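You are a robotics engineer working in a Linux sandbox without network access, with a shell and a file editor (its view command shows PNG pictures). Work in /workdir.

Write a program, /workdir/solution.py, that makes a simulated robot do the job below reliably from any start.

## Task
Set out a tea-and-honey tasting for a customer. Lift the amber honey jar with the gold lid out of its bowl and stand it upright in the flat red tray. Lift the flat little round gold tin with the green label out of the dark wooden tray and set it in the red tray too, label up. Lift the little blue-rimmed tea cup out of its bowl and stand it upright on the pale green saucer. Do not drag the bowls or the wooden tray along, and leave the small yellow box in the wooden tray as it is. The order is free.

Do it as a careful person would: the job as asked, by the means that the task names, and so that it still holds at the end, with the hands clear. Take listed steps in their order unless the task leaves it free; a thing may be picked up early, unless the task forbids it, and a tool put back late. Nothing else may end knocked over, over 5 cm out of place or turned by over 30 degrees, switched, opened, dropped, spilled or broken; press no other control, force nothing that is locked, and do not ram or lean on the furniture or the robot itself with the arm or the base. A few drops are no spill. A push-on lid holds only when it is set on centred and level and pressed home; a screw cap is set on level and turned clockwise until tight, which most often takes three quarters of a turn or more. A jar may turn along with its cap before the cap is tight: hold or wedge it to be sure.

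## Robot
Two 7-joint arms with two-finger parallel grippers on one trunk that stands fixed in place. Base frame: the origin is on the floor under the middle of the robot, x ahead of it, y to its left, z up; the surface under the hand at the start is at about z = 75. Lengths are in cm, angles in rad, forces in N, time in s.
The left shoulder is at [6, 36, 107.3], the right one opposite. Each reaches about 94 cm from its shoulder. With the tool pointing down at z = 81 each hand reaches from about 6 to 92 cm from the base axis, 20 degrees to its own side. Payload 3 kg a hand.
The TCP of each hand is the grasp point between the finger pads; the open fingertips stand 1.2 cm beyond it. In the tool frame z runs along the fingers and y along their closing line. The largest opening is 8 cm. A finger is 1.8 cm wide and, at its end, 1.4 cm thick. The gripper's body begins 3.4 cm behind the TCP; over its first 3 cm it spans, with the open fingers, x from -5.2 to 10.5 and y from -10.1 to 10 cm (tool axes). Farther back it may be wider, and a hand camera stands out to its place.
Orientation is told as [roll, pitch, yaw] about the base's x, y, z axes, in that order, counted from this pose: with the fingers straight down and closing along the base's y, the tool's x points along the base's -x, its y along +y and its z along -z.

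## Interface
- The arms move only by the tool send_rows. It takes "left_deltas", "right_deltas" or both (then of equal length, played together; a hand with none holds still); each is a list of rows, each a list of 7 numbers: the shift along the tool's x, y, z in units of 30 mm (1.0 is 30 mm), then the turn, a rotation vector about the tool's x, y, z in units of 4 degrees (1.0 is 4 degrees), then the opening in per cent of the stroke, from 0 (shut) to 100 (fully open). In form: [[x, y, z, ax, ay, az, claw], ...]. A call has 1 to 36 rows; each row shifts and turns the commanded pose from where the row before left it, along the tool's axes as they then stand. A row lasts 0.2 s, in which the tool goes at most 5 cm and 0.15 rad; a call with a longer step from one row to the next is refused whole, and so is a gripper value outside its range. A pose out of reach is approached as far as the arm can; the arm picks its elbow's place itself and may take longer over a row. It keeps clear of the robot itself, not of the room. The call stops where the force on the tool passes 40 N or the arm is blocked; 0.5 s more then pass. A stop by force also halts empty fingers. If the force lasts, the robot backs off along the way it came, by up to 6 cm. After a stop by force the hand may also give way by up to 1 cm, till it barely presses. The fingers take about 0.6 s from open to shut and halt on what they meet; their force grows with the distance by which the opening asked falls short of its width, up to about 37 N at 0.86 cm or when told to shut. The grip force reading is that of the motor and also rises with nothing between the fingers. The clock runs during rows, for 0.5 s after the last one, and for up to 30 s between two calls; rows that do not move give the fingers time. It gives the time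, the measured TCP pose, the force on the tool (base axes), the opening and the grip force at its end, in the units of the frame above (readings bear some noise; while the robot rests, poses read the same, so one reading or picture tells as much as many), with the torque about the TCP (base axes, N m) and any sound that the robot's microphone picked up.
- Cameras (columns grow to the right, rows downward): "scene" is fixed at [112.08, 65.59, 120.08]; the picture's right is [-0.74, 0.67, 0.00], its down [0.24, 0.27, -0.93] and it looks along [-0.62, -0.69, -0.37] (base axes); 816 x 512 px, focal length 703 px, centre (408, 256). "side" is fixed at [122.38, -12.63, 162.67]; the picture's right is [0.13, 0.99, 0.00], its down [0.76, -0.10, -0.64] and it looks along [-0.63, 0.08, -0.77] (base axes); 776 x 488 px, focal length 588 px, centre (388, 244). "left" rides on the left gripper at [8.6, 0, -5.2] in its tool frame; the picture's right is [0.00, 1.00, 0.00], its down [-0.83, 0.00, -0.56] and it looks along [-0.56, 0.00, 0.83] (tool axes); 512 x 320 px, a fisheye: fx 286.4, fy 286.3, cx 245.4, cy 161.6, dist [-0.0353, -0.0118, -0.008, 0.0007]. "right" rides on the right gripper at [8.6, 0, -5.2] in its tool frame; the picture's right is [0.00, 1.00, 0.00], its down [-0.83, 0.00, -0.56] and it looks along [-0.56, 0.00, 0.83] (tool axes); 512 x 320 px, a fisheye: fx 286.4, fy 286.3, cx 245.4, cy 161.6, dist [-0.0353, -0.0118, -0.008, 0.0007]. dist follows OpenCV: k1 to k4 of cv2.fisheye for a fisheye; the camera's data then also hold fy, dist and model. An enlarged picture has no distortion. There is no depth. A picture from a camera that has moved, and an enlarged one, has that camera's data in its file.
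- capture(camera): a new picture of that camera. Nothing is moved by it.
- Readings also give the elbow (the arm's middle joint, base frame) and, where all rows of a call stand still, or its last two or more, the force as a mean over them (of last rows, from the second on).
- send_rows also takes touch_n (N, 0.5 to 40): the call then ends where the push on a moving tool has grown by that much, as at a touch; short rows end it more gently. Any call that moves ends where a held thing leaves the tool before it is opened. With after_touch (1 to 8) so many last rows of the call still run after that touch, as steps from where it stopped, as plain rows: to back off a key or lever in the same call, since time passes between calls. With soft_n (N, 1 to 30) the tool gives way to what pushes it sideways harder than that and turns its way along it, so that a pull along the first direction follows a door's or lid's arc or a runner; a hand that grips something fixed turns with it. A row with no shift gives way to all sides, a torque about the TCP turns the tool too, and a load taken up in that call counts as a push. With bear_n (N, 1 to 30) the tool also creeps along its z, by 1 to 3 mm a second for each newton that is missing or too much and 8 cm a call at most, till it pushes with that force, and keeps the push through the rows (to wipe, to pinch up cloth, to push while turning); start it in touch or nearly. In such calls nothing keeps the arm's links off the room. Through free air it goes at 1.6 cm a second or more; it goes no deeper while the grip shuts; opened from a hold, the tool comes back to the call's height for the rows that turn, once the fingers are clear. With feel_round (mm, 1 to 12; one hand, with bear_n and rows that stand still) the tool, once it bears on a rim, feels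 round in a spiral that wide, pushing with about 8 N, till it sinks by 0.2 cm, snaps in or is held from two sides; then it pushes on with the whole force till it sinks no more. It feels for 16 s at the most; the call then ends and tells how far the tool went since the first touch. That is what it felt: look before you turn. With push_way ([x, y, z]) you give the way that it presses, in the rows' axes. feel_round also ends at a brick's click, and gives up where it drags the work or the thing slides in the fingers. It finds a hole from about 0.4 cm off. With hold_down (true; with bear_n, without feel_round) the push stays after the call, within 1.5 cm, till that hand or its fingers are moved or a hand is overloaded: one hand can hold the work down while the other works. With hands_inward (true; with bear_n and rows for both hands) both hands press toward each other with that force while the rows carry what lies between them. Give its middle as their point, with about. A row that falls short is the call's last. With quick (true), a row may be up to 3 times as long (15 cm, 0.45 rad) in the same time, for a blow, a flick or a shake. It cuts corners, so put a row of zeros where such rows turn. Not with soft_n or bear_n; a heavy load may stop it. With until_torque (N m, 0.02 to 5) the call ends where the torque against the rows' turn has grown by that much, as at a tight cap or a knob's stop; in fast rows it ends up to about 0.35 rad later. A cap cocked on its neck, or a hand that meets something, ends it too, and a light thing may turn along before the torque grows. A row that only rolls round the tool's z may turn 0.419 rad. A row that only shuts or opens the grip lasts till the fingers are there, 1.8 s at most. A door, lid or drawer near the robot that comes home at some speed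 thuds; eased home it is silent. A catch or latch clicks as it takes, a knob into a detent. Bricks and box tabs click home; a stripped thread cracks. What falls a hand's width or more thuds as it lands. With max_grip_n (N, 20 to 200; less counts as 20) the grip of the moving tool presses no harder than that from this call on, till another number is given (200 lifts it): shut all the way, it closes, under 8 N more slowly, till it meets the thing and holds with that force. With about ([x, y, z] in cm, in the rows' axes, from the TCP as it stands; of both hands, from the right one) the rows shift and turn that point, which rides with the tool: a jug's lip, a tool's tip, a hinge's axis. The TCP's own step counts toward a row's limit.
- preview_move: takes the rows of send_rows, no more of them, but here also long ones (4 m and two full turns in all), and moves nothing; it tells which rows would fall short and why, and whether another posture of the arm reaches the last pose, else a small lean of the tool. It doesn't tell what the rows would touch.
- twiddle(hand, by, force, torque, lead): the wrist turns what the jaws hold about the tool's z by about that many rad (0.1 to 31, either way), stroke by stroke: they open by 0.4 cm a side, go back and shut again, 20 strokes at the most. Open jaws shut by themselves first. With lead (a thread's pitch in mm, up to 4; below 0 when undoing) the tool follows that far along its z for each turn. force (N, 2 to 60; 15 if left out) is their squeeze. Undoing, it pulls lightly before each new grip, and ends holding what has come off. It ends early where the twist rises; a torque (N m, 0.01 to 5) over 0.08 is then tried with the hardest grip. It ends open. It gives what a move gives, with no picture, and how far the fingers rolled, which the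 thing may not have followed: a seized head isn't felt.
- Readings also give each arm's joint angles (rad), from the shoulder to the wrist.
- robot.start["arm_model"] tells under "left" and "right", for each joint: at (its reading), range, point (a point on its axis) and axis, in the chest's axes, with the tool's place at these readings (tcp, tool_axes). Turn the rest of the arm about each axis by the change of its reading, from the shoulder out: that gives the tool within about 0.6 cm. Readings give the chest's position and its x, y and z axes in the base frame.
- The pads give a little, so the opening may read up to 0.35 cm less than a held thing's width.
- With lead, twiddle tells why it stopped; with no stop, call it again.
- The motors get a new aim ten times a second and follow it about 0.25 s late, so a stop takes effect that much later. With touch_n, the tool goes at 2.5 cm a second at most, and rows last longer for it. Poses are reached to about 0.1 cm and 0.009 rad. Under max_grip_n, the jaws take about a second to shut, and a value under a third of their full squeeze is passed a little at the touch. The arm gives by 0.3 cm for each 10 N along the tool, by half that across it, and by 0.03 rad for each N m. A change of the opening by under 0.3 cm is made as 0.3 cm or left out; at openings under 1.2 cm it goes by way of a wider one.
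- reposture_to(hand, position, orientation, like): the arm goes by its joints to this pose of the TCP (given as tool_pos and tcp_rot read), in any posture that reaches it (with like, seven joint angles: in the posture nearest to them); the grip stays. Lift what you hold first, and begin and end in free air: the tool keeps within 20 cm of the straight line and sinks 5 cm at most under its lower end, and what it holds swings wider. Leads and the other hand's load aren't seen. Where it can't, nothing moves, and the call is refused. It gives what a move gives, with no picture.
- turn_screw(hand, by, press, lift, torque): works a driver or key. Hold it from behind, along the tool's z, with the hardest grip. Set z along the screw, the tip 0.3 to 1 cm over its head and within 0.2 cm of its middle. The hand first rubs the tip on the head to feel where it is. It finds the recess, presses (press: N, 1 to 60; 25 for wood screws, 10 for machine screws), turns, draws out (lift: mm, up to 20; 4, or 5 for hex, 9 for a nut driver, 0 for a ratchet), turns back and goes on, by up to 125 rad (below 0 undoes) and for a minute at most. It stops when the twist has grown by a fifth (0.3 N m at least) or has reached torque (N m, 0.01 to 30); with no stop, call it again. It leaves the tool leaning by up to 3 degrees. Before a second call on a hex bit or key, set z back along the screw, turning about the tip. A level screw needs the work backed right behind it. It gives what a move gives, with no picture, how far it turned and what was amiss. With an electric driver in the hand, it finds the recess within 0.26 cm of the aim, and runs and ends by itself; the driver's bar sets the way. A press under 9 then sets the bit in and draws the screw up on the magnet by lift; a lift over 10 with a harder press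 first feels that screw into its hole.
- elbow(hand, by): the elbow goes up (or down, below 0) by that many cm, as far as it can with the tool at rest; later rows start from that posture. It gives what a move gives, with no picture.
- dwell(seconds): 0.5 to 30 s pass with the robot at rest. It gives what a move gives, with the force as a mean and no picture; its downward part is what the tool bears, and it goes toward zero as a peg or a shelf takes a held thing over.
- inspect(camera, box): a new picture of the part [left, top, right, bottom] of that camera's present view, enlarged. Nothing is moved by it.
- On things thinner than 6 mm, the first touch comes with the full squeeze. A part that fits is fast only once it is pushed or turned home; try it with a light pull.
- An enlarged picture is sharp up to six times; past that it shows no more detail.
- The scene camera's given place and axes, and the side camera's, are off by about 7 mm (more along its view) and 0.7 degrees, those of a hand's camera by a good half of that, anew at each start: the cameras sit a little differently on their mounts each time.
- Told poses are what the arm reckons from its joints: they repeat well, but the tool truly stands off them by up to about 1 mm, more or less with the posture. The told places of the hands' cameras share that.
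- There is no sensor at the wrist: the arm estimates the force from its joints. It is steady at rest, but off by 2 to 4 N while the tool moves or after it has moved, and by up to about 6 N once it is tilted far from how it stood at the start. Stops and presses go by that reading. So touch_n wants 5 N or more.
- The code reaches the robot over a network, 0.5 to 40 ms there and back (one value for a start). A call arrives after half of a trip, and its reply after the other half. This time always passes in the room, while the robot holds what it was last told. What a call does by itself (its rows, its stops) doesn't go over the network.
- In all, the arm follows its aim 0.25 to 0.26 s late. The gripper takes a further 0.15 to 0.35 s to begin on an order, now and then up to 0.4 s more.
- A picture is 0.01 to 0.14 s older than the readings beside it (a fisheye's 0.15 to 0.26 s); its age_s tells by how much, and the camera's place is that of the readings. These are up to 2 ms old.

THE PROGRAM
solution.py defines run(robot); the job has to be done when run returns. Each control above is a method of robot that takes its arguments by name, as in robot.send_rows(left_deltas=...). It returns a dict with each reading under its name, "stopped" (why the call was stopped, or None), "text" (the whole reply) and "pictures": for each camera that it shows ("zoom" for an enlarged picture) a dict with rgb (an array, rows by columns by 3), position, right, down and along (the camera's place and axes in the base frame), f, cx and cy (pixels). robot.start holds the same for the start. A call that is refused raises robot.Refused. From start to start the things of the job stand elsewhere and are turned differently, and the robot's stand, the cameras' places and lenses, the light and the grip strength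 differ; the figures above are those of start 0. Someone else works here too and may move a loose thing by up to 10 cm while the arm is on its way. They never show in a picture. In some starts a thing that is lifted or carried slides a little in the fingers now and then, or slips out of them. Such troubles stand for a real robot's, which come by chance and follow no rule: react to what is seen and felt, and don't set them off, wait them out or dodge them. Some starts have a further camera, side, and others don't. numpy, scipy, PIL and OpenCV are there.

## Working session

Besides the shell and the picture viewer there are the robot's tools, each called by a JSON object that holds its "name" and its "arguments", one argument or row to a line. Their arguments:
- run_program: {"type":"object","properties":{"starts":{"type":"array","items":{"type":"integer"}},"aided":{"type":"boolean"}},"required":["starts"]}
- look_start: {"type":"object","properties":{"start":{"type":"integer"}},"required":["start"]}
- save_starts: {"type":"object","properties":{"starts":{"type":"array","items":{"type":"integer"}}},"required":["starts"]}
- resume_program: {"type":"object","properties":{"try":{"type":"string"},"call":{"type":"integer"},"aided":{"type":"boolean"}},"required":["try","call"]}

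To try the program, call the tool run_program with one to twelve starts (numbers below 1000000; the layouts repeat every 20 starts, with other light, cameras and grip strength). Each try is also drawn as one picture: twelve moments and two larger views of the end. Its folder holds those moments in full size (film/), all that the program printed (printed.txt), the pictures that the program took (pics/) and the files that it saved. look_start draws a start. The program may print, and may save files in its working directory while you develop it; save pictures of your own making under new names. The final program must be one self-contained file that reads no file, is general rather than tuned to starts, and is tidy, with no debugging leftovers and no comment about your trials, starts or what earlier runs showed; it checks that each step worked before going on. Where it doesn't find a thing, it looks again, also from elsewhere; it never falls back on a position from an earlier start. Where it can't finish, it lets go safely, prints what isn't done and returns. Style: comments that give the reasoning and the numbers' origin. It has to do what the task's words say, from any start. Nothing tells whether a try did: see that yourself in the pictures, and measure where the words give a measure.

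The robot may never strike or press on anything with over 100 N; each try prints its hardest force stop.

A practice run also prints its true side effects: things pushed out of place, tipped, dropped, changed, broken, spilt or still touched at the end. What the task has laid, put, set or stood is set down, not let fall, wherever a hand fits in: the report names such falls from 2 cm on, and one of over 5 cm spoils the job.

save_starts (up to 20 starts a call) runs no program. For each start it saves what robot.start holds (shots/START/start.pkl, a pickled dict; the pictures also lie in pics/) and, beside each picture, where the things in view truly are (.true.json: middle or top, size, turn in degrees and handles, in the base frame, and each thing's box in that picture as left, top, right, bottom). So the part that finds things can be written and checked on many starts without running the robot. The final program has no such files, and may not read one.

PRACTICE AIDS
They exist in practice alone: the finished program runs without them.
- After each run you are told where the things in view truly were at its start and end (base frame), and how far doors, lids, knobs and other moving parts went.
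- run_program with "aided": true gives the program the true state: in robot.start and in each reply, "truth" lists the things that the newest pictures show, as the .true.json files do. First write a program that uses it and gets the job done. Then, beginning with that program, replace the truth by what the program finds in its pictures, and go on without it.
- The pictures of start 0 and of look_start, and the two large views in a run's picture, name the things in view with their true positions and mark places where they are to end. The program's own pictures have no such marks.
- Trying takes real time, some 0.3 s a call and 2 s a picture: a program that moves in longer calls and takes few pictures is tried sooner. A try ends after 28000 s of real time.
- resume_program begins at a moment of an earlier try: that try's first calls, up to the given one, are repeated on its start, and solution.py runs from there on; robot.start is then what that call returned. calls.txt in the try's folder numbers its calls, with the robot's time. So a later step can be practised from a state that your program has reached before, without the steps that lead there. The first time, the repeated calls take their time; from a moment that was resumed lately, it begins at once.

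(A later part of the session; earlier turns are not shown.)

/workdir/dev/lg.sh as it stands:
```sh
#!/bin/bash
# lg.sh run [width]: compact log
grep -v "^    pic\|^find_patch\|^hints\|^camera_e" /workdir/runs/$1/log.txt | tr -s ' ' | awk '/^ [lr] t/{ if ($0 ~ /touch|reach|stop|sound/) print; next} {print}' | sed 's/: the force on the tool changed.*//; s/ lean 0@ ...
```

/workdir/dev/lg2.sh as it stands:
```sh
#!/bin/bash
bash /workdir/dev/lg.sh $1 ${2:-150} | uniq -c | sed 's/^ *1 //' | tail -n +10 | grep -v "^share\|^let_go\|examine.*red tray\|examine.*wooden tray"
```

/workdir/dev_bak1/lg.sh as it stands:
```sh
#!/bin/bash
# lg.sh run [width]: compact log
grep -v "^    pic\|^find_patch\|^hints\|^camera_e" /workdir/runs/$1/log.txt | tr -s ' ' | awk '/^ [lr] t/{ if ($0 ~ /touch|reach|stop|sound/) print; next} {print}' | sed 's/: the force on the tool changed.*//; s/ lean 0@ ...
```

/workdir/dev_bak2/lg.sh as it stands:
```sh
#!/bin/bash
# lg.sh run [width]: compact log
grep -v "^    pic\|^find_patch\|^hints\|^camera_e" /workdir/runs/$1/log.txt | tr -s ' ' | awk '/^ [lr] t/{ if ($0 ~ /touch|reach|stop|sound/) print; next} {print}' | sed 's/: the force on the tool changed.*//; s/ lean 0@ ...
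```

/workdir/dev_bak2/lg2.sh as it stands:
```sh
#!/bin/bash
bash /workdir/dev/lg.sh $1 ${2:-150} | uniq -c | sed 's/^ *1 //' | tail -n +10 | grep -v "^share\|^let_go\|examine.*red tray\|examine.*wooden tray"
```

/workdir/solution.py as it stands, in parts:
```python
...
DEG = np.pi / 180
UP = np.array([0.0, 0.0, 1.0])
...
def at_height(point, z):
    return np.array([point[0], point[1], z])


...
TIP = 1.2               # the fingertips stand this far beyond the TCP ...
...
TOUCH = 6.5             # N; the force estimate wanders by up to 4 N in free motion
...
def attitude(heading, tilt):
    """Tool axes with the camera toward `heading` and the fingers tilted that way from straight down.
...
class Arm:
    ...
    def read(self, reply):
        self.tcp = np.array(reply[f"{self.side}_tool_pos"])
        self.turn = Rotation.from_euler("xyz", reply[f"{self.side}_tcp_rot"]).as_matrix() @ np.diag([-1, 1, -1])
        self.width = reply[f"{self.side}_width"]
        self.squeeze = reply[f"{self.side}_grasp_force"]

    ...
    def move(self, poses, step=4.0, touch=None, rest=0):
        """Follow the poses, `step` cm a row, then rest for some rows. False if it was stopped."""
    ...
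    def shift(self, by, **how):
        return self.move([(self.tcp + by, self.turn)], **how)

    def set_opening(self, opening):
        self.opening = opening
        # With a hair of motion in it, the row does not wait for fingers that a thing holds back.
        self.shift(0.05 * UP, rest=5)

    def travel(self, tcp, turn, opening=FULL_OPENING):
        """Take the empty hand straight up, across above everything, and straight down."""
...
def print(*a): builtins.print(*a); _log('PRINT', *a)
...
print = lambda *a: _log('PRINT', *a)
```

{"name": "run_program", "arguments": {
  "starts": [28,25,21,27],
  "aided": true
}}

```text
start 28: the program ran to its end; ended at 270 s after 185 calls; force stops 0; side effects: none; picture: runs/018_start28/film.png
truly, at the start (base frame, cm): honey jar middle [74.0, 29.3, 81.6], turned -90.0 degrees; void card tray bed top [74.0, -10.0, 75.4], turned -90.0 degrees; sample tea tin middle [70.0, 12.3, 76.9], turned -90.0 degrees; tea cup middle [71.0, -30.7, 77.8], turned -90.0 degrees; saucer middle [73.5, -52.7, 75.6], turned 99.0 degrees; tea sample box middle [77.3, 12.3, 77.6], turned -90.0 degrees; tea bowl middle [71.0, -30.7, 77.9], turned -90.0 degrees; void card tray middle [74.0, -10.0, 75.6], turned -90.0 degrees
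truly, at the end (base frame, cm): honey jar middle [74.0, 29.3, 81.6], turned -90.0 degrees; void card tray bed top [74.5, -13.6, 75.4], turned -87.0 degrees; sample tea tin middle [74.8, -16.5, 76.9], turned -71.0 degrees; tea cup middle [71.0, -30.7, 77.8], turned -90.0 degrees; saucer middle [73.5, -52.7, 75.6], turned 99.0 degrees; tea sample box middle [77.3, 12.3, 77.6], turned -90.0 degrees; void card tray middle [74.5, -13.6, 75.6], turned -87.0 degrees; tea bowl middle [71.0, -30.7, 77.9], turned -90.0 degrees; tea carton middle [93.0, -16.0, 77.5], turned -97.0 degrees; open gift box front flap middle [96.2, 7.0, 91.2], turned to 100.0 degrees (shut 0.0, open 170.0); tea bowl middle [74.0, 29.3, 77.9], turned -90.0 degrees; tea carton middle [105.0, -16.0, 77.5], turned -94.0 degrees; tin tray middle [74.0, 12.3, 76.5], turned -90.0 degrees; bamboo tea scoop middle [100.0, -33.0, 76.0], turned -90.0 degrees; open gift box middle [103.0, 7.0, 81.5], turned -90.0 degrees; weighing bowl middle [95.0, -46.0, 77.6], turned -90.0 degrees
truly, parts that move: open gift box front flap turns from 0 (shut) to 170 (open) degrees: 100 at the start, 100 to 100 on the way, 100 at the end; open gift box rear flap turns from 0 (shut) to 170 (open) degrees: 100 at the start, 100 to 100 on the way, 100 at the end

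start 25: the program ran to its end; ended at 150 s after 103 calls; force stops 0; side effects: farm puck tipped; sample tea tin was let fall 3 cm into its place; picture: runs/018_start25/film.png
truly, at the start (base frame, cm): honey jar middle [74.0, 34.3, 81.6], turned -90.0 degrees; void card tray bed top [74.0, -5.0, 75.4], turned -90.0 degrees; sample tea tin middle [70.0, 17.3, 76.9], turned -90.0 degrees; tea cup middle [71.0, -25.7, 77.8], turned -90.0 degrees; saucer middle [66.9, -58.4, 75.6], turned -119.0 degrees; tea sample box middle [77.3, 17.3, 77.6], turned -90.0 degrees; tin tray middle [74.0, 17.3, 76.5], turned -90.0 degrees; tea bowl middle [74.0, 34.3, 77.9], turned -90.0 degrees; tea bowl middle [71.0, -25.7, 77.9], turned -90.0 degrees; open gift box front flap middle [96.2, 12.0, 91.2], turned to 100.0 degrees (shut 0.0, open 170.0); void card tray middle [74.0, -5.0, 75.6], turned -90.0 degrees; tea box sleeve middle [92.0, 35.0, 75.1], turned -92.0 degrees
truly, at the end (base frame, cm): honey jar middle [74.0, 34.3, 81.6], turned -90.0 degrees; void card tray bed top [74.0, -5.0, 75.4], turned -90.0 degrees; sample tea tin middle [69.9, 14.3, 78.0], turned 163.0 degrees; tea cup middle [71.0, -25.7, 77.8], turned -90.0 degrees; saucer middle [66.9, -58.4, 75.6], turned -119.0 degrees; tea sample box middle [77.3, 17.3, 77.6], turned -90.0 degrees; tin tray middle [74.0, 17.3, 76.5], turned -90.0 degrees; open gift box front flap middle [96.2, 12.0, 91.2], turned to 100.0 degrees (shut 0.0, open 170.0); tea bowl middle [74.0, 34.3, 77.9], turned -90.0 degrees; tea bowl middle [71.0, -25.7, 77.9], turned -90.0 degrees; void card tray middle [74.0, -5.0, 75.6], turned -90.0 degrees; tea box sleeve middle [92.0, 35.0, 75.1], turned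 -92.0 degrees; open gift box middle [103.0, 12.0, 81.5], turned -90.0 degrees; weighing bowl middle [95.0, -41.0, 77.6], turned -90.0 degrees; open gift box rear flap middle [109.8, 12.0, 91.2], turned to 100.0 degrees (shut 0.0, open 170.0); tea box sleeve middle [99.5, 34.6, 75.1], turned -92.0 degrees
truly, parts that move: open gift box front flap turns from 0 (shut) to 170 (open) degrees: 100 at the start, 100 to 100 on the way, 100 at the end; open gift box rear flap turns from 0 (shut) to 170 (open) degrees: 100 at the start, 100 to 100 on the way, 100 at the end

start 21: the program ran to its end; ended at 396 s after 239 calls; force stops 0; side effects: tin tray was pushed out of place; picture: runs/018_start21/film.png
truly, at the start (base frame, cm): honey jar middle [74.0, 39.4, 81.6], turned -90.0 degrees; void card tray bed top [74.0, 0.0, 75.4], turned -90.0 degrees; sample tea tin middle [70.0, 22.3, 76.9], turned -90.0 degrees; tea cup middle [71.0, -20.6, 77.8], turned -90.0 degrees; saucer middle [70.6, -54.7, 75.6], turned -80.0 degrees; tea sample box middle [77.3, 22.3, 77.6], turned -90.0 degrees; tea bowl middle [71.0, -20.6, 77.9], turned -90.0 degrees; tin tray middle [74.0, 22.3, 76.5], turned -90.0 degrees; tea bowl middle [74.0, 39.4, 77.9], turned -90.0 degrees; open gift box front flap middle [96.2, 17.0, 91.2], turned to 100.0 degrees (shut 0.0, open 170.0); void card tray middle [74.0, 0.0, 75.6], turned -90.0 degrees; weighing bowl middle [95.0, -36.0, 77.6], turned -90.0 degrees; tea box sleeve middle [92.0, 40.0, 75.1], turned -92.0 degrees
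truly, at the end (base frame, cm): honey jar middle [74.0, 39.4, 81.6], turned -90.0 degrees; void card tray bed top [74.0, 0.0, 75.4], turned -90.0 degrees; sample tea tin middle [63.5, 32.1, 76.9], turned -148.0 degrees; tea cup middle [71.0, -20.6, 77.8], turned -90.0 degrees; saucer middle [70.6, -54.7, 75.6], turned -80.0 degrees; tea sample box middle [69.2, 23.4, 77.6], turned -115.0 degrees; tin tray middle [66.6, 26.8, 76.5], turned -115.0 degrees; tea bowl middle [74.0, 39.4, 77.9], turned -90.0 degrees; tea box sleeve middle [92.0, 40.0, 75.1], turned -92.0 degrees; tea bowl middle [71.0, -20.6, 77.9], turned -90.0 degrees; void card tray middle [74.0, 0.0, 75.6], turned -90.0 degrees; weighing bowl middle [95.0, -36.0, 77.6], turned -90.0 degrees; tea tin lid middle [103.0, -49.0, 85.1], turned -90.0 degrees; tea box sleeve middle [99.5, 39.6, 75.1], turned -92.0 degrees; open gift box front flap middle [96.2, 17.0, 91.2], turned to 100.0 degrees (shut 0.0, open 170.0); air conditioner remote minus key middle [92.0, -61.1, 76.8], slid to -0.0 (shut 0.0, open 0.2)
truly, parts that move: open gift box front flap turns from 0 (shut) to 170 (open) degrees: 100 at the start, 100 to 100 on the way, 100 at the end; open gift box rear flap turns from 0 (shut) to 170 (open) degrees: 100 at the start, 100 to 100 on the way, 100 at the end; air conditioner remote minus key slides from 0 (shut) to 2 (open) mm: -0 at the start, -0 to -0 on the way, -0 at the end

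start 27: the program ran to its end; ended at 162 s after 114 calls; force stops 0; side effects: farm puck tipped; sample tea tin was let fall 2 cm into its place; picture: runs/018_start27/film.png
truly, at the start (base frame, cm): honey jar middle [79.0, 39.3, 81.6], turned -90.0 degrees; void card tray bed top [79.0, 0.0, 75.4], turned -90.0 degrees; sample tea tin middle [75.0, 22.3, 76.9], turned -90.0 degrees; tea cup middle [76.0, -20.7, 77.8], turned -90.0 degrees; saucer middle [82.4, -57.4, 75.6], turned 129.0 degrees; tea sample box middle [82.3, 22.3, 77.6], turned -90.0 degrees; tea bowl middle [76.0, -20.7, 77.9], turned -90.0 degrees; tin tray middle [79.0, 22.3, 76.5], turned -90.0 degrees; void card tray middle [79.0, 0.0, 75.6], turned -90.0 degrees; tea bowl middle [79.0, 39.3, 77.9], turned -90.0 degrees; weighing bowl middle [100.0, -36.0, 77.6], turned -90.0 degrees
truly, at the end (base frame, cm): honey jar middle [79.0, 39.3, 81.6], turned -90.0 degrees; void card tray bed top [79.0, 0.0, 75.4], turned -90.0 degrees; sample tea tin middle [75.7, 25.0, 77.9], turned 157.0 degrees; tea cup middle [76.0, -20.7, 77.8], turned -90.0 degrees; saucer middle [82.4, -57.4, 75.6], turned 129.0 degrees; tea sample box middle [82.4, 22.3, 77.6], turned -91.0 degrees; tin tray middle [79.0, 22.3, 76.5], turned -90.0 degrees; open gift box front flap middle [101.2, 17.0, 91.2], turned to 100.0 degrees (shut 0.0, open 170.0); tea bowl middle [79.0, 39.3, 77.9], turned -90.0 degrees; void card tray middle [79.0, 0.0, 75.6], turned -90.0 degrees; tea bowl middle [76.0, -20.7, 77.9], turned -90.0 degrees; tea box sleeve middle [97.0, 40.0, 75.1], turned -92.0 degrees; open gift box middle [108.0, 17.0, 81.5], turned -90.0 degrees; open gift box rear flap middle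 [114.8, 17.0, 91.2], turned to 100.0 degrees (shut 0.0, open 170.0); tea box sleeve middle [104.5, 39.6, 75.1], turned -92.0 degrees; weighing bowl middle [100.0, -36.0, 77.6], turned -90.0 degrees
truly, parts that move: open gift box front flap turns from 0 (shut) to 170 (open) degrees: 100 at the start, 100 to 100 on the way, 100 at the end; air conditioner remote minus key slides from 0 (shut) to 2 (open) mm: -0 at the start, -0 to -0 on the way, -0 at the end; open gift box rear flap turns from 0 (shut) to 170 (open) degrees: 100 at the start, 100 to 100 on the way, 100 at the end
```

```bash
cd /workdir; for s in 28 25 21 27; do echo "=== $s"; dev/lg2.sh 018_start$s 150 | grep -v "^sag\|^carry\|not in the fingers" | tail -n +7| head -62; done
```

```text
=== 28
 T tin [70.0, 12.2, 77.3] tilt 4 z [75.5, 79.0] yaw -97.0
 l t 45.8 n 4 [70.0, 12.33, 83.18] F [-0.6, -2.4, 1.9] w 0.0 g 21.6 q6 0.09 STOP 1 (left hand): the held thing left the tool; the commanded pose is no
 T tin [69.6, 11.9, 76.9] tilt 0 z [75.4, 78.4] yaw -97.0
examine -> <tea tin [69.62 12.02 78.42]> (1.4s)
plan -> [left G(25 d1.18 o7.0 a0.0) [69.62 12.02 77.22] R(h-1 t25) ax0 red tray]
approach -> [ 0.06 -0.1 0. ]
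 l t 64.8 n 9 [69.66, 11.9, 77.24] F [0.0, 0.2, 1.8] w 7.0 g 0.0 q6 0.07 touch 
 T tin [69.6, 11.9, 80.7] tilt 0 z [79.2, 82.2] yaw -97.0
 T tin [69.4, 15.7, 80.8] tilt 1 z [79.2, 82.3] yaw -114.0
DROP
 T tin [69.4, 15.7, 76.9] tilt 0 z [75.4, 78.4] yaw -114.0
examine -> <tea tin [69.36 15.71 78.39]> (1.6s)
plan -> None (1.9s)
plan -> [left G(0 d0.80 o5.6 a1.7) [70.55 14.5 77.6 ] R(h134 t0) ax0 wooden tray] (1.6s)
approach -> [ 0.16 -0.02 0. ]
 l t 101.0 n 8 [70.75, 14.47, 77.68] F [1.0, -1.1, 2.5] w 5.68 g 0.0 q6 0.69 touch 
 T tin [69.5, 15.8, 80.7] tilt 0 z [79.2, 82.2] yaw -114.0
 T tin [70.2, 12.6, 80.7] tilt 0 z [79.2, 82.2] yaw 112.0
lower <wooden tray [74.09 12.45 78. ]>
 l t 115.9 n 33 [68.43, 12.58, 77.68] F [0.6, -0.9, 2.8] w 4.73 g 32.8 q6 0.72 touch STOP 31 (left hand)
 T tin [70.2, 12.6, 76.9] tilt 0 z [75.4, 78.4] yaw 112.0
release 
examine -> <tea tin [70.18 12.66 78.39]> (1.4s)
plan -> [left G(25 d1.18 o7.0 a0.0) [70.18 12.66 77.22] R(h-16 t25) ax0 red tray]
approach -> [ 0.07 -0.05 0. ]
 l t 138.1 n 9 [70.26, 12.58, 77.27] F [-1.5, -1.7, 3.6] w 7.0 g 0.0 q6 0.09 touch 
 T tin [70.2, 12.7, 80.6] tilt 0 z [79.1, 82.1] yaw 112.0
 T tin [70.8, 9.2, 80.7] tilt 0 z [79.1, 82.2] yaw 106.0
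DROP
 T tin [70.6, 9.1, 76.9] tilt 0 z [75.4, 78.4] yaw 106.0
examine -> <tea tin [70.63 9.14 78.4 ]> (1.6s)
plan -> None (2.2s)
plan -> [left G(45 d-0.13 o6.3 a0.0) [70.63 9.14 78.53] R(h57 t45) ax0 wooden tray] (2.1s)
approach -> [ 0.1 -0.04 0. ]
 l t 172.0 n 6 [70.87, 9.14, 78.65] F [-0.4, 1.3, 5.9] w 6.26 g 0.0 q6 1.04 touch 
 T tin [70.7, 8.9, 76.9] tilt 0 z [75.4, 78.4] yaw 107.0
 T tin [70.7, 9.0, 80.7] tilt 0 z [79.2, 82.2] yaw 107.0
 T tin [69.9, 12.6, 80.7] tilt 0 z [79.2, 82.3] yaw 34.0
lower <wooden tray [74.06 12.43 78. ]>
 l t 186.4 n 33 [70.07, 12.52, 78.61] F [-2.1, -2.7, 3.8] w 5.07 g 32.4 q6 0.16 touch STOP 29 (left hand)
 T tin [69.9, 12.6, 76.9] tilt 0 z [75.4, 78.4] yaw 34.0
release 
examine -> <tea tin [69.9 12.58 78.44]> (1.4s)
plan -> [left G(25 d1.18 o7.0 a0.0) [69.9 12.58 77.22] R(h-16 t25) ax0 red tray]
approach -> [ 0.07 -0.03 0. ]
 l t 209.7 n 9 [69.97, 12.6, 77.14] F [-1.9, -0.7, 2.6] w 6.97 g 0.2 q6 0.14 touch 
 T tin [69.9, 12.7, 80.7] tilt 0 z [79.2, 82.2] yaw 34.0
 T tin [68.4, 3.5, 80.7] tilt 0 z [79.2, 82.3] yaw 25.0
 l t 216.8 n 9 [69.11, -1.24, 79.45] F [0.2, -2.8, 3.8] w 0.0 g 26.0 q6 0.32 STOP 6 (left hand): the held thing left the tool; the commanded pose is n
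 T tin [68.8, 1.7, 76.5] tilt 0 z [75.0, 78.0] yaw 29.0
 T red [74.5, -13.6, 75.6] tilt 0 z [75.0, 76.2] yaw -87.0
 T tin [69.0, 2.1, 76.5] tilt 0 z [75.0, 78.0] yaw 31.0
examine -> <tea tin [68.94 2.15 77.97]> (1.1s)
plan -> [left G(30 d1.16 o7.0 a0.0) [68.94 2.15 76.84] R(h64 t30) ax0 red tray] (1.0s)
approach -> [ 0.09 -0.01 0. ]
 l t 237.1 n 9 [69.0, 2.07, 76.82] F [0.4, 0.6, 2.3] w 7.0 g 0.0 q6 1.07 touch 
 T tin [69.0, 2.1, 77.6] tilt 0 z [76.1, 79.1] yaw 31.0
 T tin [71.0, -4.5, 78.8] tilt 0 z [77.3, 80.4] yaw -4.0
 T tin [73.1, -11.1, 78.9] tilt 0 z [77.4, 80.4] yaw -38.0
 T tin [74.7, -16.6, 78.8] tilt 0 z [77.3, 80.3] yaw -71.0
lower <red tray [ 74.64 -13.48 76.2 ] yaw 3>
 l t 253.1 n 20 [74.81, -16.55, 77.28] F [-0.8, -3.1, 2.3] w 5.03 g 33.2 q6 0.56 touch STOP 18 (left hand)
=== 25
 T tin [70.0, 17.4, 80.7] tilt 0 z [79.2, 82.2] yaw -90.0
 T tin [70.8, 20.7, 80.7] tilt 0 z [79.2, 82.2] yaw -92.0
DROP
 T tin [70.8, 20.7, 76.9] tilt 0 z [75.4, 78.4] yaw -92.0
examine -> <tea tin [70.58 20.84 78.23]> (1.7s)
plan -> None (2.0s)
plan -> [left G(0 d0.80 o5.9 a0.9) [71.07 20.09 77.6 ] R(h123 t0) ax0 wooden tray] (2.2s)
approach -> [ 0.21 -0.22 0. ]
 l t 77.9 n 8 [71.24, 19.87, 77.53] F [-0.7, 2.1, -1.5] w 5.9 g 0.1 q6 0.65 touch 
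 T tin [70.8, 20.7, 80.7] tilt 0 z [79.2, 82.2] yaw -92.0
 T tin [70.1, 17.3, 80.8] tilt 1 z [79.3, 82.3] yaw 134.0
lower <wooden tray [73.99 17.52 78. ]>
 l t 92.5 n 33 [69.12, 17.49, 77.55] F [0.3, 1.6, 0.5] w 5.04 g 26.2 q6 0.68 touch STOP 29 (left hand)
 T tin [70.1, 17.3, 76.9] tilt 0 z [75.4, 78.4] yaw 133.0
release 
examine -> <tea tin [69.92 17.48 78.19]> (1.3s)
plan -> [left G(20 d1.21 o7.0 a0.0) [69.92 17.48 77.19] R(h-12 t20) ax0 red tray]
approach -> [ 0.16 -0.12 0. ]
 l t 115.5 n 9 [70.07, 17.36, 77.11] F [0.7, 1.8, 0.6] w 7.0 g 0.1 q6 0.17 touch 
 T tin [70.0, 17.3, 80.5] tilt 0 z [79.0, 82.0] yaw 134.0
 T tin [70.1, 12.9, 80.9] tilt 0 z [79.4, 82.5] yaw 126.0
DROP
 T tin [69.9, 14.3, 78.0] tilt 88 z [74.3, 81.7] yaw 163.0
examine -> None
examine -> <tea tin [70.1 15.68 78.04] lean 89@75> (3.9s)
      2 plan -> None (1.8s)
plan -> None (1.7s)
PRINT Leaving the tea tin for now, as no grip fits the tea tin.
PRINT Not done: the tea tin does not stand on the red tray.
=== 21
 T tin [70.0, 22.4, 80.7] tilt 0 z [79.2, 82.2] yaw -90.0
 T tin [69.2, 25.6, 80.7] tilt 0 z [79.2, 82.2] yaw -91.0
DROP
 T tin [69.3, 25.8, 76.9] tilt 0 z [75.4, 78.4] yaw -93.0
examine -> <tea tin [69.15 25.83 78.4 ]> (1.7s)
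plan -> None (1.9s)
plan -> [left G(0 d0.80 o5.4 a2.0) [70.56 24.41 77.6 ] R(h135 t0) ax0 wooden tray] (1.9s)
approach -> [0.23 0.14 0. ]
 l t 76.8 n 8 [70.8, 24.58, 77.64] F [0.0, -1.2, 2.0] w 5.4 g 0.1 q6 0.63 touch 
 T tin [68.3, 26.9, 76.9] tilt 0 z [75.4, 78.4] yaw -104.0
 T box [76.8, 22.3, 77.6] tilt 0 z [75.4, 79.9] yaw -86.0
 T wood [73.3, 23.2, 76.5] tilt 0 z [75.0, 78.0] yaw -92.0
examine -> <tea tin [68.16 26.95 78.35]> (1.6s)
plan -> None (1.7s)
plan -> [left G(0 d0.80 o5.4 a2.0) [69.6 25.55 77.6 ] R(h136 t0) ax0 wooden tray] (1.7s)
approach -> [0.18 0.12 0. ]
 l t 108.8 n 8 [69.79, 25.63, 77.61] F [-0.6, 0.2, 0.7] w 5.38 g 0.1 q6 0.61 touch 
 T tin [67.3, 28.0, 76.9] tilt 0 z [75.4, 78.4] yaw -104.0
 T box [75.1, 22.7, 77.6] tilt 0 z [75.4, 79.9] yaw -89.0
 T wood [72.1, 24.2, 76.5] tilt 0 z [75.0, 78.0] yaw -93.0
examine -> <tea tin [67.08 27.98 78.37]> (1.4s)
plan -> None (1.6s)
plan -> [left G(0 d0.80 o5.4 a2.0) [68.43 26.5 77.6 ] R(h133 t0) ax0 wooden tray] (1.7s)
approach -> [0.2 0.15 0. ]
 l t 141.1 n 8 [68.66, 26.59, 77.62] F [-0.7, 0.1, 0.8] w 5.4 g 0.1 q6 0.58 touch 
 T tin [66.4, 29.2, 76.9] tilt 0 z [75.4, 78.4] yaw -106.0
 T box [74.3, 23.5, 77.6] tilt 0 z [75.4, 79.9] yaw -92.0
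 T wood [71.1, 25.2, 76.5] tilt 0 z [75.0, 78.0] yaw -95.0
examine -> <tea tin [66.17 29.18 78.31]> (1.7s)
plan -> None (1.6s)
plan -> [left G(15 d0.66 o7.0 a0.0) [66.17 29.18 77.74] R(h22 t15) ax0 wooden tray] (1.7s)
approach -> [0.21 0.06 0. ]
 l t 171.2 n 8 [66.44, 29.17, 79.43] F [0.0, 0.6, 1.2] w 7.0 g 0.1 q6 0.29 touch STOP 6 (left hand)
 l t 173.2 n 6 [66.37, 29.2, 79.43] F [-0.3, 0.2, 0.1] w 7.0 g 0.1 q6 0.29 touch STOP 4 (left hand)
PRINT Looking again, as the hand met something on its way in to the tea tin.
examine -> <tea tin [66.19 29.16 78.39]> (1.4s)
plan -> None (1.9s)
plan -> [left G(20 d0.61 o7.0 a0.0) [66.19 29.16 77.79] R(h22 t20) ax0 wooden tray] (2.1s)
approach -> [0.2 0.06 0. ]
 l t 197.9 n 8 [66.45, 29.28, 78.62] F [0.2, -0.3, 0.8] w 7.0 g 0.1 q6 0.22 touch STOP 8 (left hand)
 l t 200.0 n 4 [66.39, 29.28, 77.78] F [0.4, 0.7, 2.3] w 7.01 g 0.6 q6 0.21 touch 
 T tin [66.3, 29.0, 76.9] tilt 0 z [75.4, 78.4] yaw -105.0
 T tin [65.9, 28.6, 77.0] tilt 1 z [75.4, 78.5] yaw -98.0
 T box [74.6, 24.0, 77.6] tilt 0 z [75.4, 79.9] yaw -85.0
 T wood [71.2, 25.4, 76.5] tilt 0 z [75.0, 78.0] yaw -86.0
 T tin [65.9, 28.7, 80.4] tilt 3 z [78.7, 82.1] yaw -95.0
 T box [74.4, 24.4, 78.8] tilt 11 z [75.7, 81.9] yaw -83.0
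 T wood [70.9, 25.8, 78.4] tilt 11 z [75.0, 81.8] yaw -85.0
 T tin [66.3, 25.1, 80.7] tilt 4 z [79.0, 82.4] yaw -121.0
 T box [72.0, 17.6, 78.9] tilt 12 z [75.7, 82.1] yaw -109.0
 T wood [69.5, 20.4, 78.5] tilt 12 z [75.0, 82.0] yaw -111.0
lower <wooden tray [71. 25.24 78. ] yaw -5>
 l t 216.7 n 33 [66.99, 25.4, 78.09] F [0.9, -0.1, 1.2] w 5.52 g 33.5 q6 0.13 touch STOP 30 (left hand)
 T tin [66.2, 25.2, 77.2] tilt 2 z [75.6, 78.8] yaw -120.0
 T box [72.4, 17.6, 77.6] tilt 0 z [75.4, 79.9] yaw -107.0
 T wood [69.8, 20.2, 76.5] tilt 0 z [75.0, 78.0] yaw -108.0
release 
 T tin [66.2, 25.1, 76.9] tilt 0 z [75.4, 78.4] yaw -120.0
examine -> <tea tin [66.05 25.09 78.43]> (1.1s)
plan -> None (1.4s)
plan -> [left G(0 d0.80 o5.4 a2.0) [66.98 23.32 77.6 ] R(h118 t0) ax0 wooden tray] (1.8s)
approach -> [0.19 0.09 0. ]
=== 27
 T tin [75.0, 22.3, 80.8] tilt 0 z [79.3, 82.3] yaw -90.0
 T tin [75.1, 19.2, 80.7] tilt 0 z [79.2, 82.2] yaw -96.0
DROP
 T tin [74.8, 20.4, 76.9] tilt 0 z [75.4, 78.4] yaw -96.0
examine -> <tea tin [74.78 20.48 78.18]> (1.7s)
plan -> None (1.7s)
plan -> [left G(0 d0.80 o5.9 a-0.9) [75.52 21. 77.6 ] R(h35 t0) ax0 wooden tray] (2.3s)
approach -> [ 0.01 -0.08 0. ]
 l t 71.6 n 8 [75.54, 20.9, 77.62] F [2.7, 0.6, 1.5] w 5.89 g 0.1 q6 0.76 touch 
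 T tin [74.8, 20.4, 80.8] tilt 0 z [79.3, 82.3] yaw -96.0
 T tin [75.3, 22.4, 80.7] tilt 0 z [79.2, 82.2] yaw -139.0
lower <wooden tray [79.22 22.39 78. ]>
 l t 84.1 n 33 [76.18, 22.22, 77.63] F [0.3, 0.7, 0.9] w 5.05 g 26.1 q6 0.78 touch STOP 32 (left hand)
 T tin [75.3, 22.3, 76.9] tilt 0 z [75.4, 78.4] yaw -139.0
release 
examine -> <tea tin [75.33 22.33 78.16]> (1.4s)
plan -> [left G(25 d1.18 o7.0 a0.0) [75.33 22.33 77.22] R(h-7 t25) ax0 red tray]
approach -> [-0.03 -0.05 0. ]
 l t 105.8 n 9 [75.27, 22.3, 77.22] F [0.8, 0.7, 1.5] w 6.95 g 0.0 q6 0.05 touch 
 T tin [75.2, 22.3, 80.7] tilt 0 z [79.2, 82.2] yaw -138.0
 T tin [75.3, 26.6, 80.7] tilt 0 z [79.2, 82.2] yaw -139.0
DROP
 T tin [75.7, 25.0, 77.9] tilt 88 z [74.3, 81.6] yaw 157.0
      3 examine -> None
examine -> <tea tin [75.09 23.64 77.89] lean 88@-114> (4.0s)
      3 plan -> None (1.5s)
PRINT Leaving the tea tin for now, as no grip fits the tea tin.
PRINT Not done: the tea tin does not stand on the red tray.
```

```bash
cd /workdir/dev; cat > x_pinch.py <<'E'
def run(robot):
    np.set_printoptions(precision=2, suppress=True)
    arm = Arm.__new__(Arm); arm.robot, arm.side, arm.mirror = robot, 'left', 1; arm.shoulder = np.array([6, 36, 107.3]); arm.read(robot.start); arm.opening = 8
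    def T(n='sample tea tin'):
        tr = robot.capture(camera='left')['truth']; o = {t['name']: t for t in tr}
        print('   ', [(k[:10], o[k]['centre'], o[k]['tilt']) for k in ('sample tea tin', 'tin tray') if k in o], arm.tcp, arm.width, arm.squeeze)
        return np.array(o[n]['centre'])
    c = T()
    for tilt, back, touch in ((0, 0.05, True), (0, 0.12, True), (0, 0.2, True), (0, 0.28, True), (20, 0.05, True), (20, 0.15, True), (20, 0.25, True)):
        turn = attitude(0.0, tilt * DEG); low = turn @ [-0.9 * (tilt > 0), 0, TIP]
        p = at_height(c, 78.0) - low
        arm.travel(p + 1.5 * UP, turn, 6.2)
        ok = arm.move([(p - 0.5 * UP, turn)], step=0.14, touch=TOUCH); print('tilt', tilt, 'back', back, 'free', ok, 'tip z', arm.tcp[2] + low[2])
        arm.shift(back * UP, rest=2); print('  tip z', arm.tcp[2] + low[2])
        arm.opening = 0; arm.shift(0.01 * UP, rest=5); T()
        arm.shift(1 * UP, step=0.5); arm.shift(np.array([0.8, 3, 0]), step=1); T()
        arm.shift(-np.array([0.8, 3, 0]), step=1); arm.shift(-1 * UP, step=0.3); arm.set_opening(6.2); arm.shift(2 * UP); c = T()
E
cat s[0-9]_*.py x_pinch.py > ../solution.py
```

```text
(no output)
```

{"name": "resume_program", "arguments": {
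  "try": "017_start28",
  "call": 37,
  "aided": true
}}

```text
start 28: the program ran to its end; ended at 172 s after 97 calls; force stops 0; side effects: none; picture: runs/019_start28/film.png
truly, at the start (base frame, cm): honey jar middle [74.0, 29.3, 81.6], turned -90.0 degrees; void card tray bed top [74.0, -10.0, 75.4], turned -90.0 degrees; sample tea tin middle [70.0, 12.3, 76.9], turned -90.0 degrees; tea cup middle [71.0, -30.7, 77.8], turned -90.0 degrees; saucer middle [73.5, -52.7, 75.6], turned 99.0 degrees; tea sample box middle [77.3, 12.3, 77.6], turned -90.0 degrees; tea bowl middle [71.0, -30.7, 77.9], turned -90.0 degrees; void card tray middle [74.0, -10.0, 75.6], turned -90.0 degrees
truly, at the end (base frame, cm): honey jar middle [74.0, 29.3, 81.6], turned -90.0 degrees; void card tray bed top [74.0, -10.0, 75.4], turned -90.0 degrees; sample tea tin middle [69.5, 15.8, 76.9], turned -82.0 degrees; tea cup middle [71.0, -30.7, 77.8], turned -90.0 degrees; saucer middle [73.5, -52.7, 75.6], turned 99.0 degrees; tea sample box middle [77.3, 12.7, 77.6], turned -92.0 degrees; tin tray middle [74.0, 12.8, 76.5], turned -92.0 degrees; tea bowl middle [74.0, 29.3, 77.9], turned -90.0 degrees; void card tray middle [74.0, -10.0, 75.6], turned -90.0 degrees; tea bowl middle [71.0, -30.7, 77.9], turned -90.0 degrees; tea box sleeve middle [92.0, 30.0, 75.1], turned -92.0 degrees; open gift box front flap middle [96.2, 7.0, 91.2], turned to 100.0 degrees (shut 0.0, open 170.0); open gift box middle [103.0, 7.0, 81.5], turned -90.0 degrees; tea box sleeve middle [99.5, 29.6, 75.1], turned -92.0 degrees; weighing bowl middle [95.0, -46.0, 77.6], turned -90.0 degrees; tea carton middle [93.0, -16.0, 77.5], turned -97.0 degrees
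truly, parts that move: open gift box front flap turns from 0 (shut) to 170 (open) degrees: 100 at the start, 100 to 100 on the way, 100 at the end; open gift box rear flap turns from 0 (shut) to 170 (open) degrees: 100 at the start, 100 to 100 on the way, 100 at the end
  [('sample tea', [69.2, 9.3, 76.9], 0), ('tin tray', [74.0, 12.4, 76.5], 0)] [69.12  9.32 81.26] 6.22 0.1
tilt 0 back 0.12 free False tip z 78.02
  tip z 78.11
    [('sample tea', [69.2, 9.3, 76.9], 0), ('tin tray', [74.0, 12.4, 76.5], 0)] [69.24  9.29 79.3 ] 5.03 33.2
    [('sample tea', [69.9, 12.3, 77.9], 0), ('tin tray', [74.0, 12.4, 76.5], 0)] [70.05 12.32 80.34] 5.03 33.1
    [('sample tea', [69.1, 9.3, 76.9], 0), ('tin tray', [74.0, 12.4, 76.5], 0)] [69.22  9.36 81.3 ] 6.22 0.1
tilt 0 back 0.2 free False tip z 78.0
  tip z 78.13
    [('sample tea', [69.1, 9.3, 77.0], 0), ('tin tray', [74.0, 12.4, 76.5], 0)] [69.14  9.26 79.41] 5.03 32.9
    [('sample tea', [69.9, 12.2, 77.9], 0), ('tin tray', [74.0, 12.4, 76.5], 0)] [69.86 12.23 80.37] 5.03 33.1
    [('sample tea', [69.7, 13.5, 76.9], 0), ('tin tray', [74.0, 12.4, 76.5], 0)] [69.14  9.42 81.34] 6.19 0.1
tilt 0 back 0.28 free True tip z 77.39999999999999
  tip z 77.69
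    [('sample tea', [69.7, 13.4, 76.9], 0), ('tin tray', [74.0, 12.4, 76.5], 0)] [69.79 13.45 78.9 ] 5.03 32.3
    [('sample tea', [70.4, 16.4, 78.0], 0), ('tin tray', [74.0, 12.7, 76.5], 0)] [70.49 16.4  79.93] 5.03 32.3
    [('sample tea', [69.6, 13.5, 76.9], 0), ('tin tray', [74.0, 12.7, 76.5], 0)] [69.69 13.48 80.92] 6.26 0.0
tilt 20 back 0.05 free True tip z 77.44455072606381
  tip z 77.46455072606382
    [('sample tea', [69.6, 13.5, 77.0], 0), ('tin tray', [74.0, 12.7, 76.5], 0)] [69.99 13.5  78.96] 5.03 33.0
    [('sample tea', [70.4, 16.5, 77.9], 0), ('tin tray', [74.0, 12.8, 76.5], 0)] [70.77 16.53 79.93] 5.03 32.5
    [('sample tea', [69.6, 13.5, 76.9], 0), ('tin tray', [74.0, 12.8, 76.5], 0)] [69.92 13.48 81.  ] 6.26 0.0
tilt 20 back 0.15 free True tip z 77.45455072606381
  tip z 77.56455072606381
    [('sample tea', [69.6, 13.5, 76.9], 0), ('tin tray', [74.0, 12.8, 76.5], 0)] [70.06 13.52 79.01] 5.07 33.1
    [('sample tea', [70.4, 16.5, 77.9], 0), ('tin tray', [74.0, 12.8, 76.5], 0)] [70.86 16.53 79.99] 5.07 33.3
    [('sample tea', [69.6, 13.5, 76.9], 0), ('tin tray', [74.0, 12.8, 76.5], 0)] [70.08 13.58 81.08] 6.15 0.0
tilt 20 back 0.25 free True tip z 77.43455072606382
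  tip z 77.68455072606382
    [('sample tea', [69.6, 13.6, 76.9], 0), ('tin tray', [74.0, 12.8, 76.5], 0)] [70.12 13.57 79.12] 5.03 33.3
    [('sample tea', [69.6, 13.5, 76.9], 0), ('tin tray', [74.0, 12.8, 76.5], 0)] [70.89 16.56 80.08] 0.0 22.9
    [('sample tea', [69.5, 15.8, 76.9], 0), ('tin tray', [74.0, 12.8, 76.5], 0)] [70.11 13.61 81.17] 6.22 0.1
```

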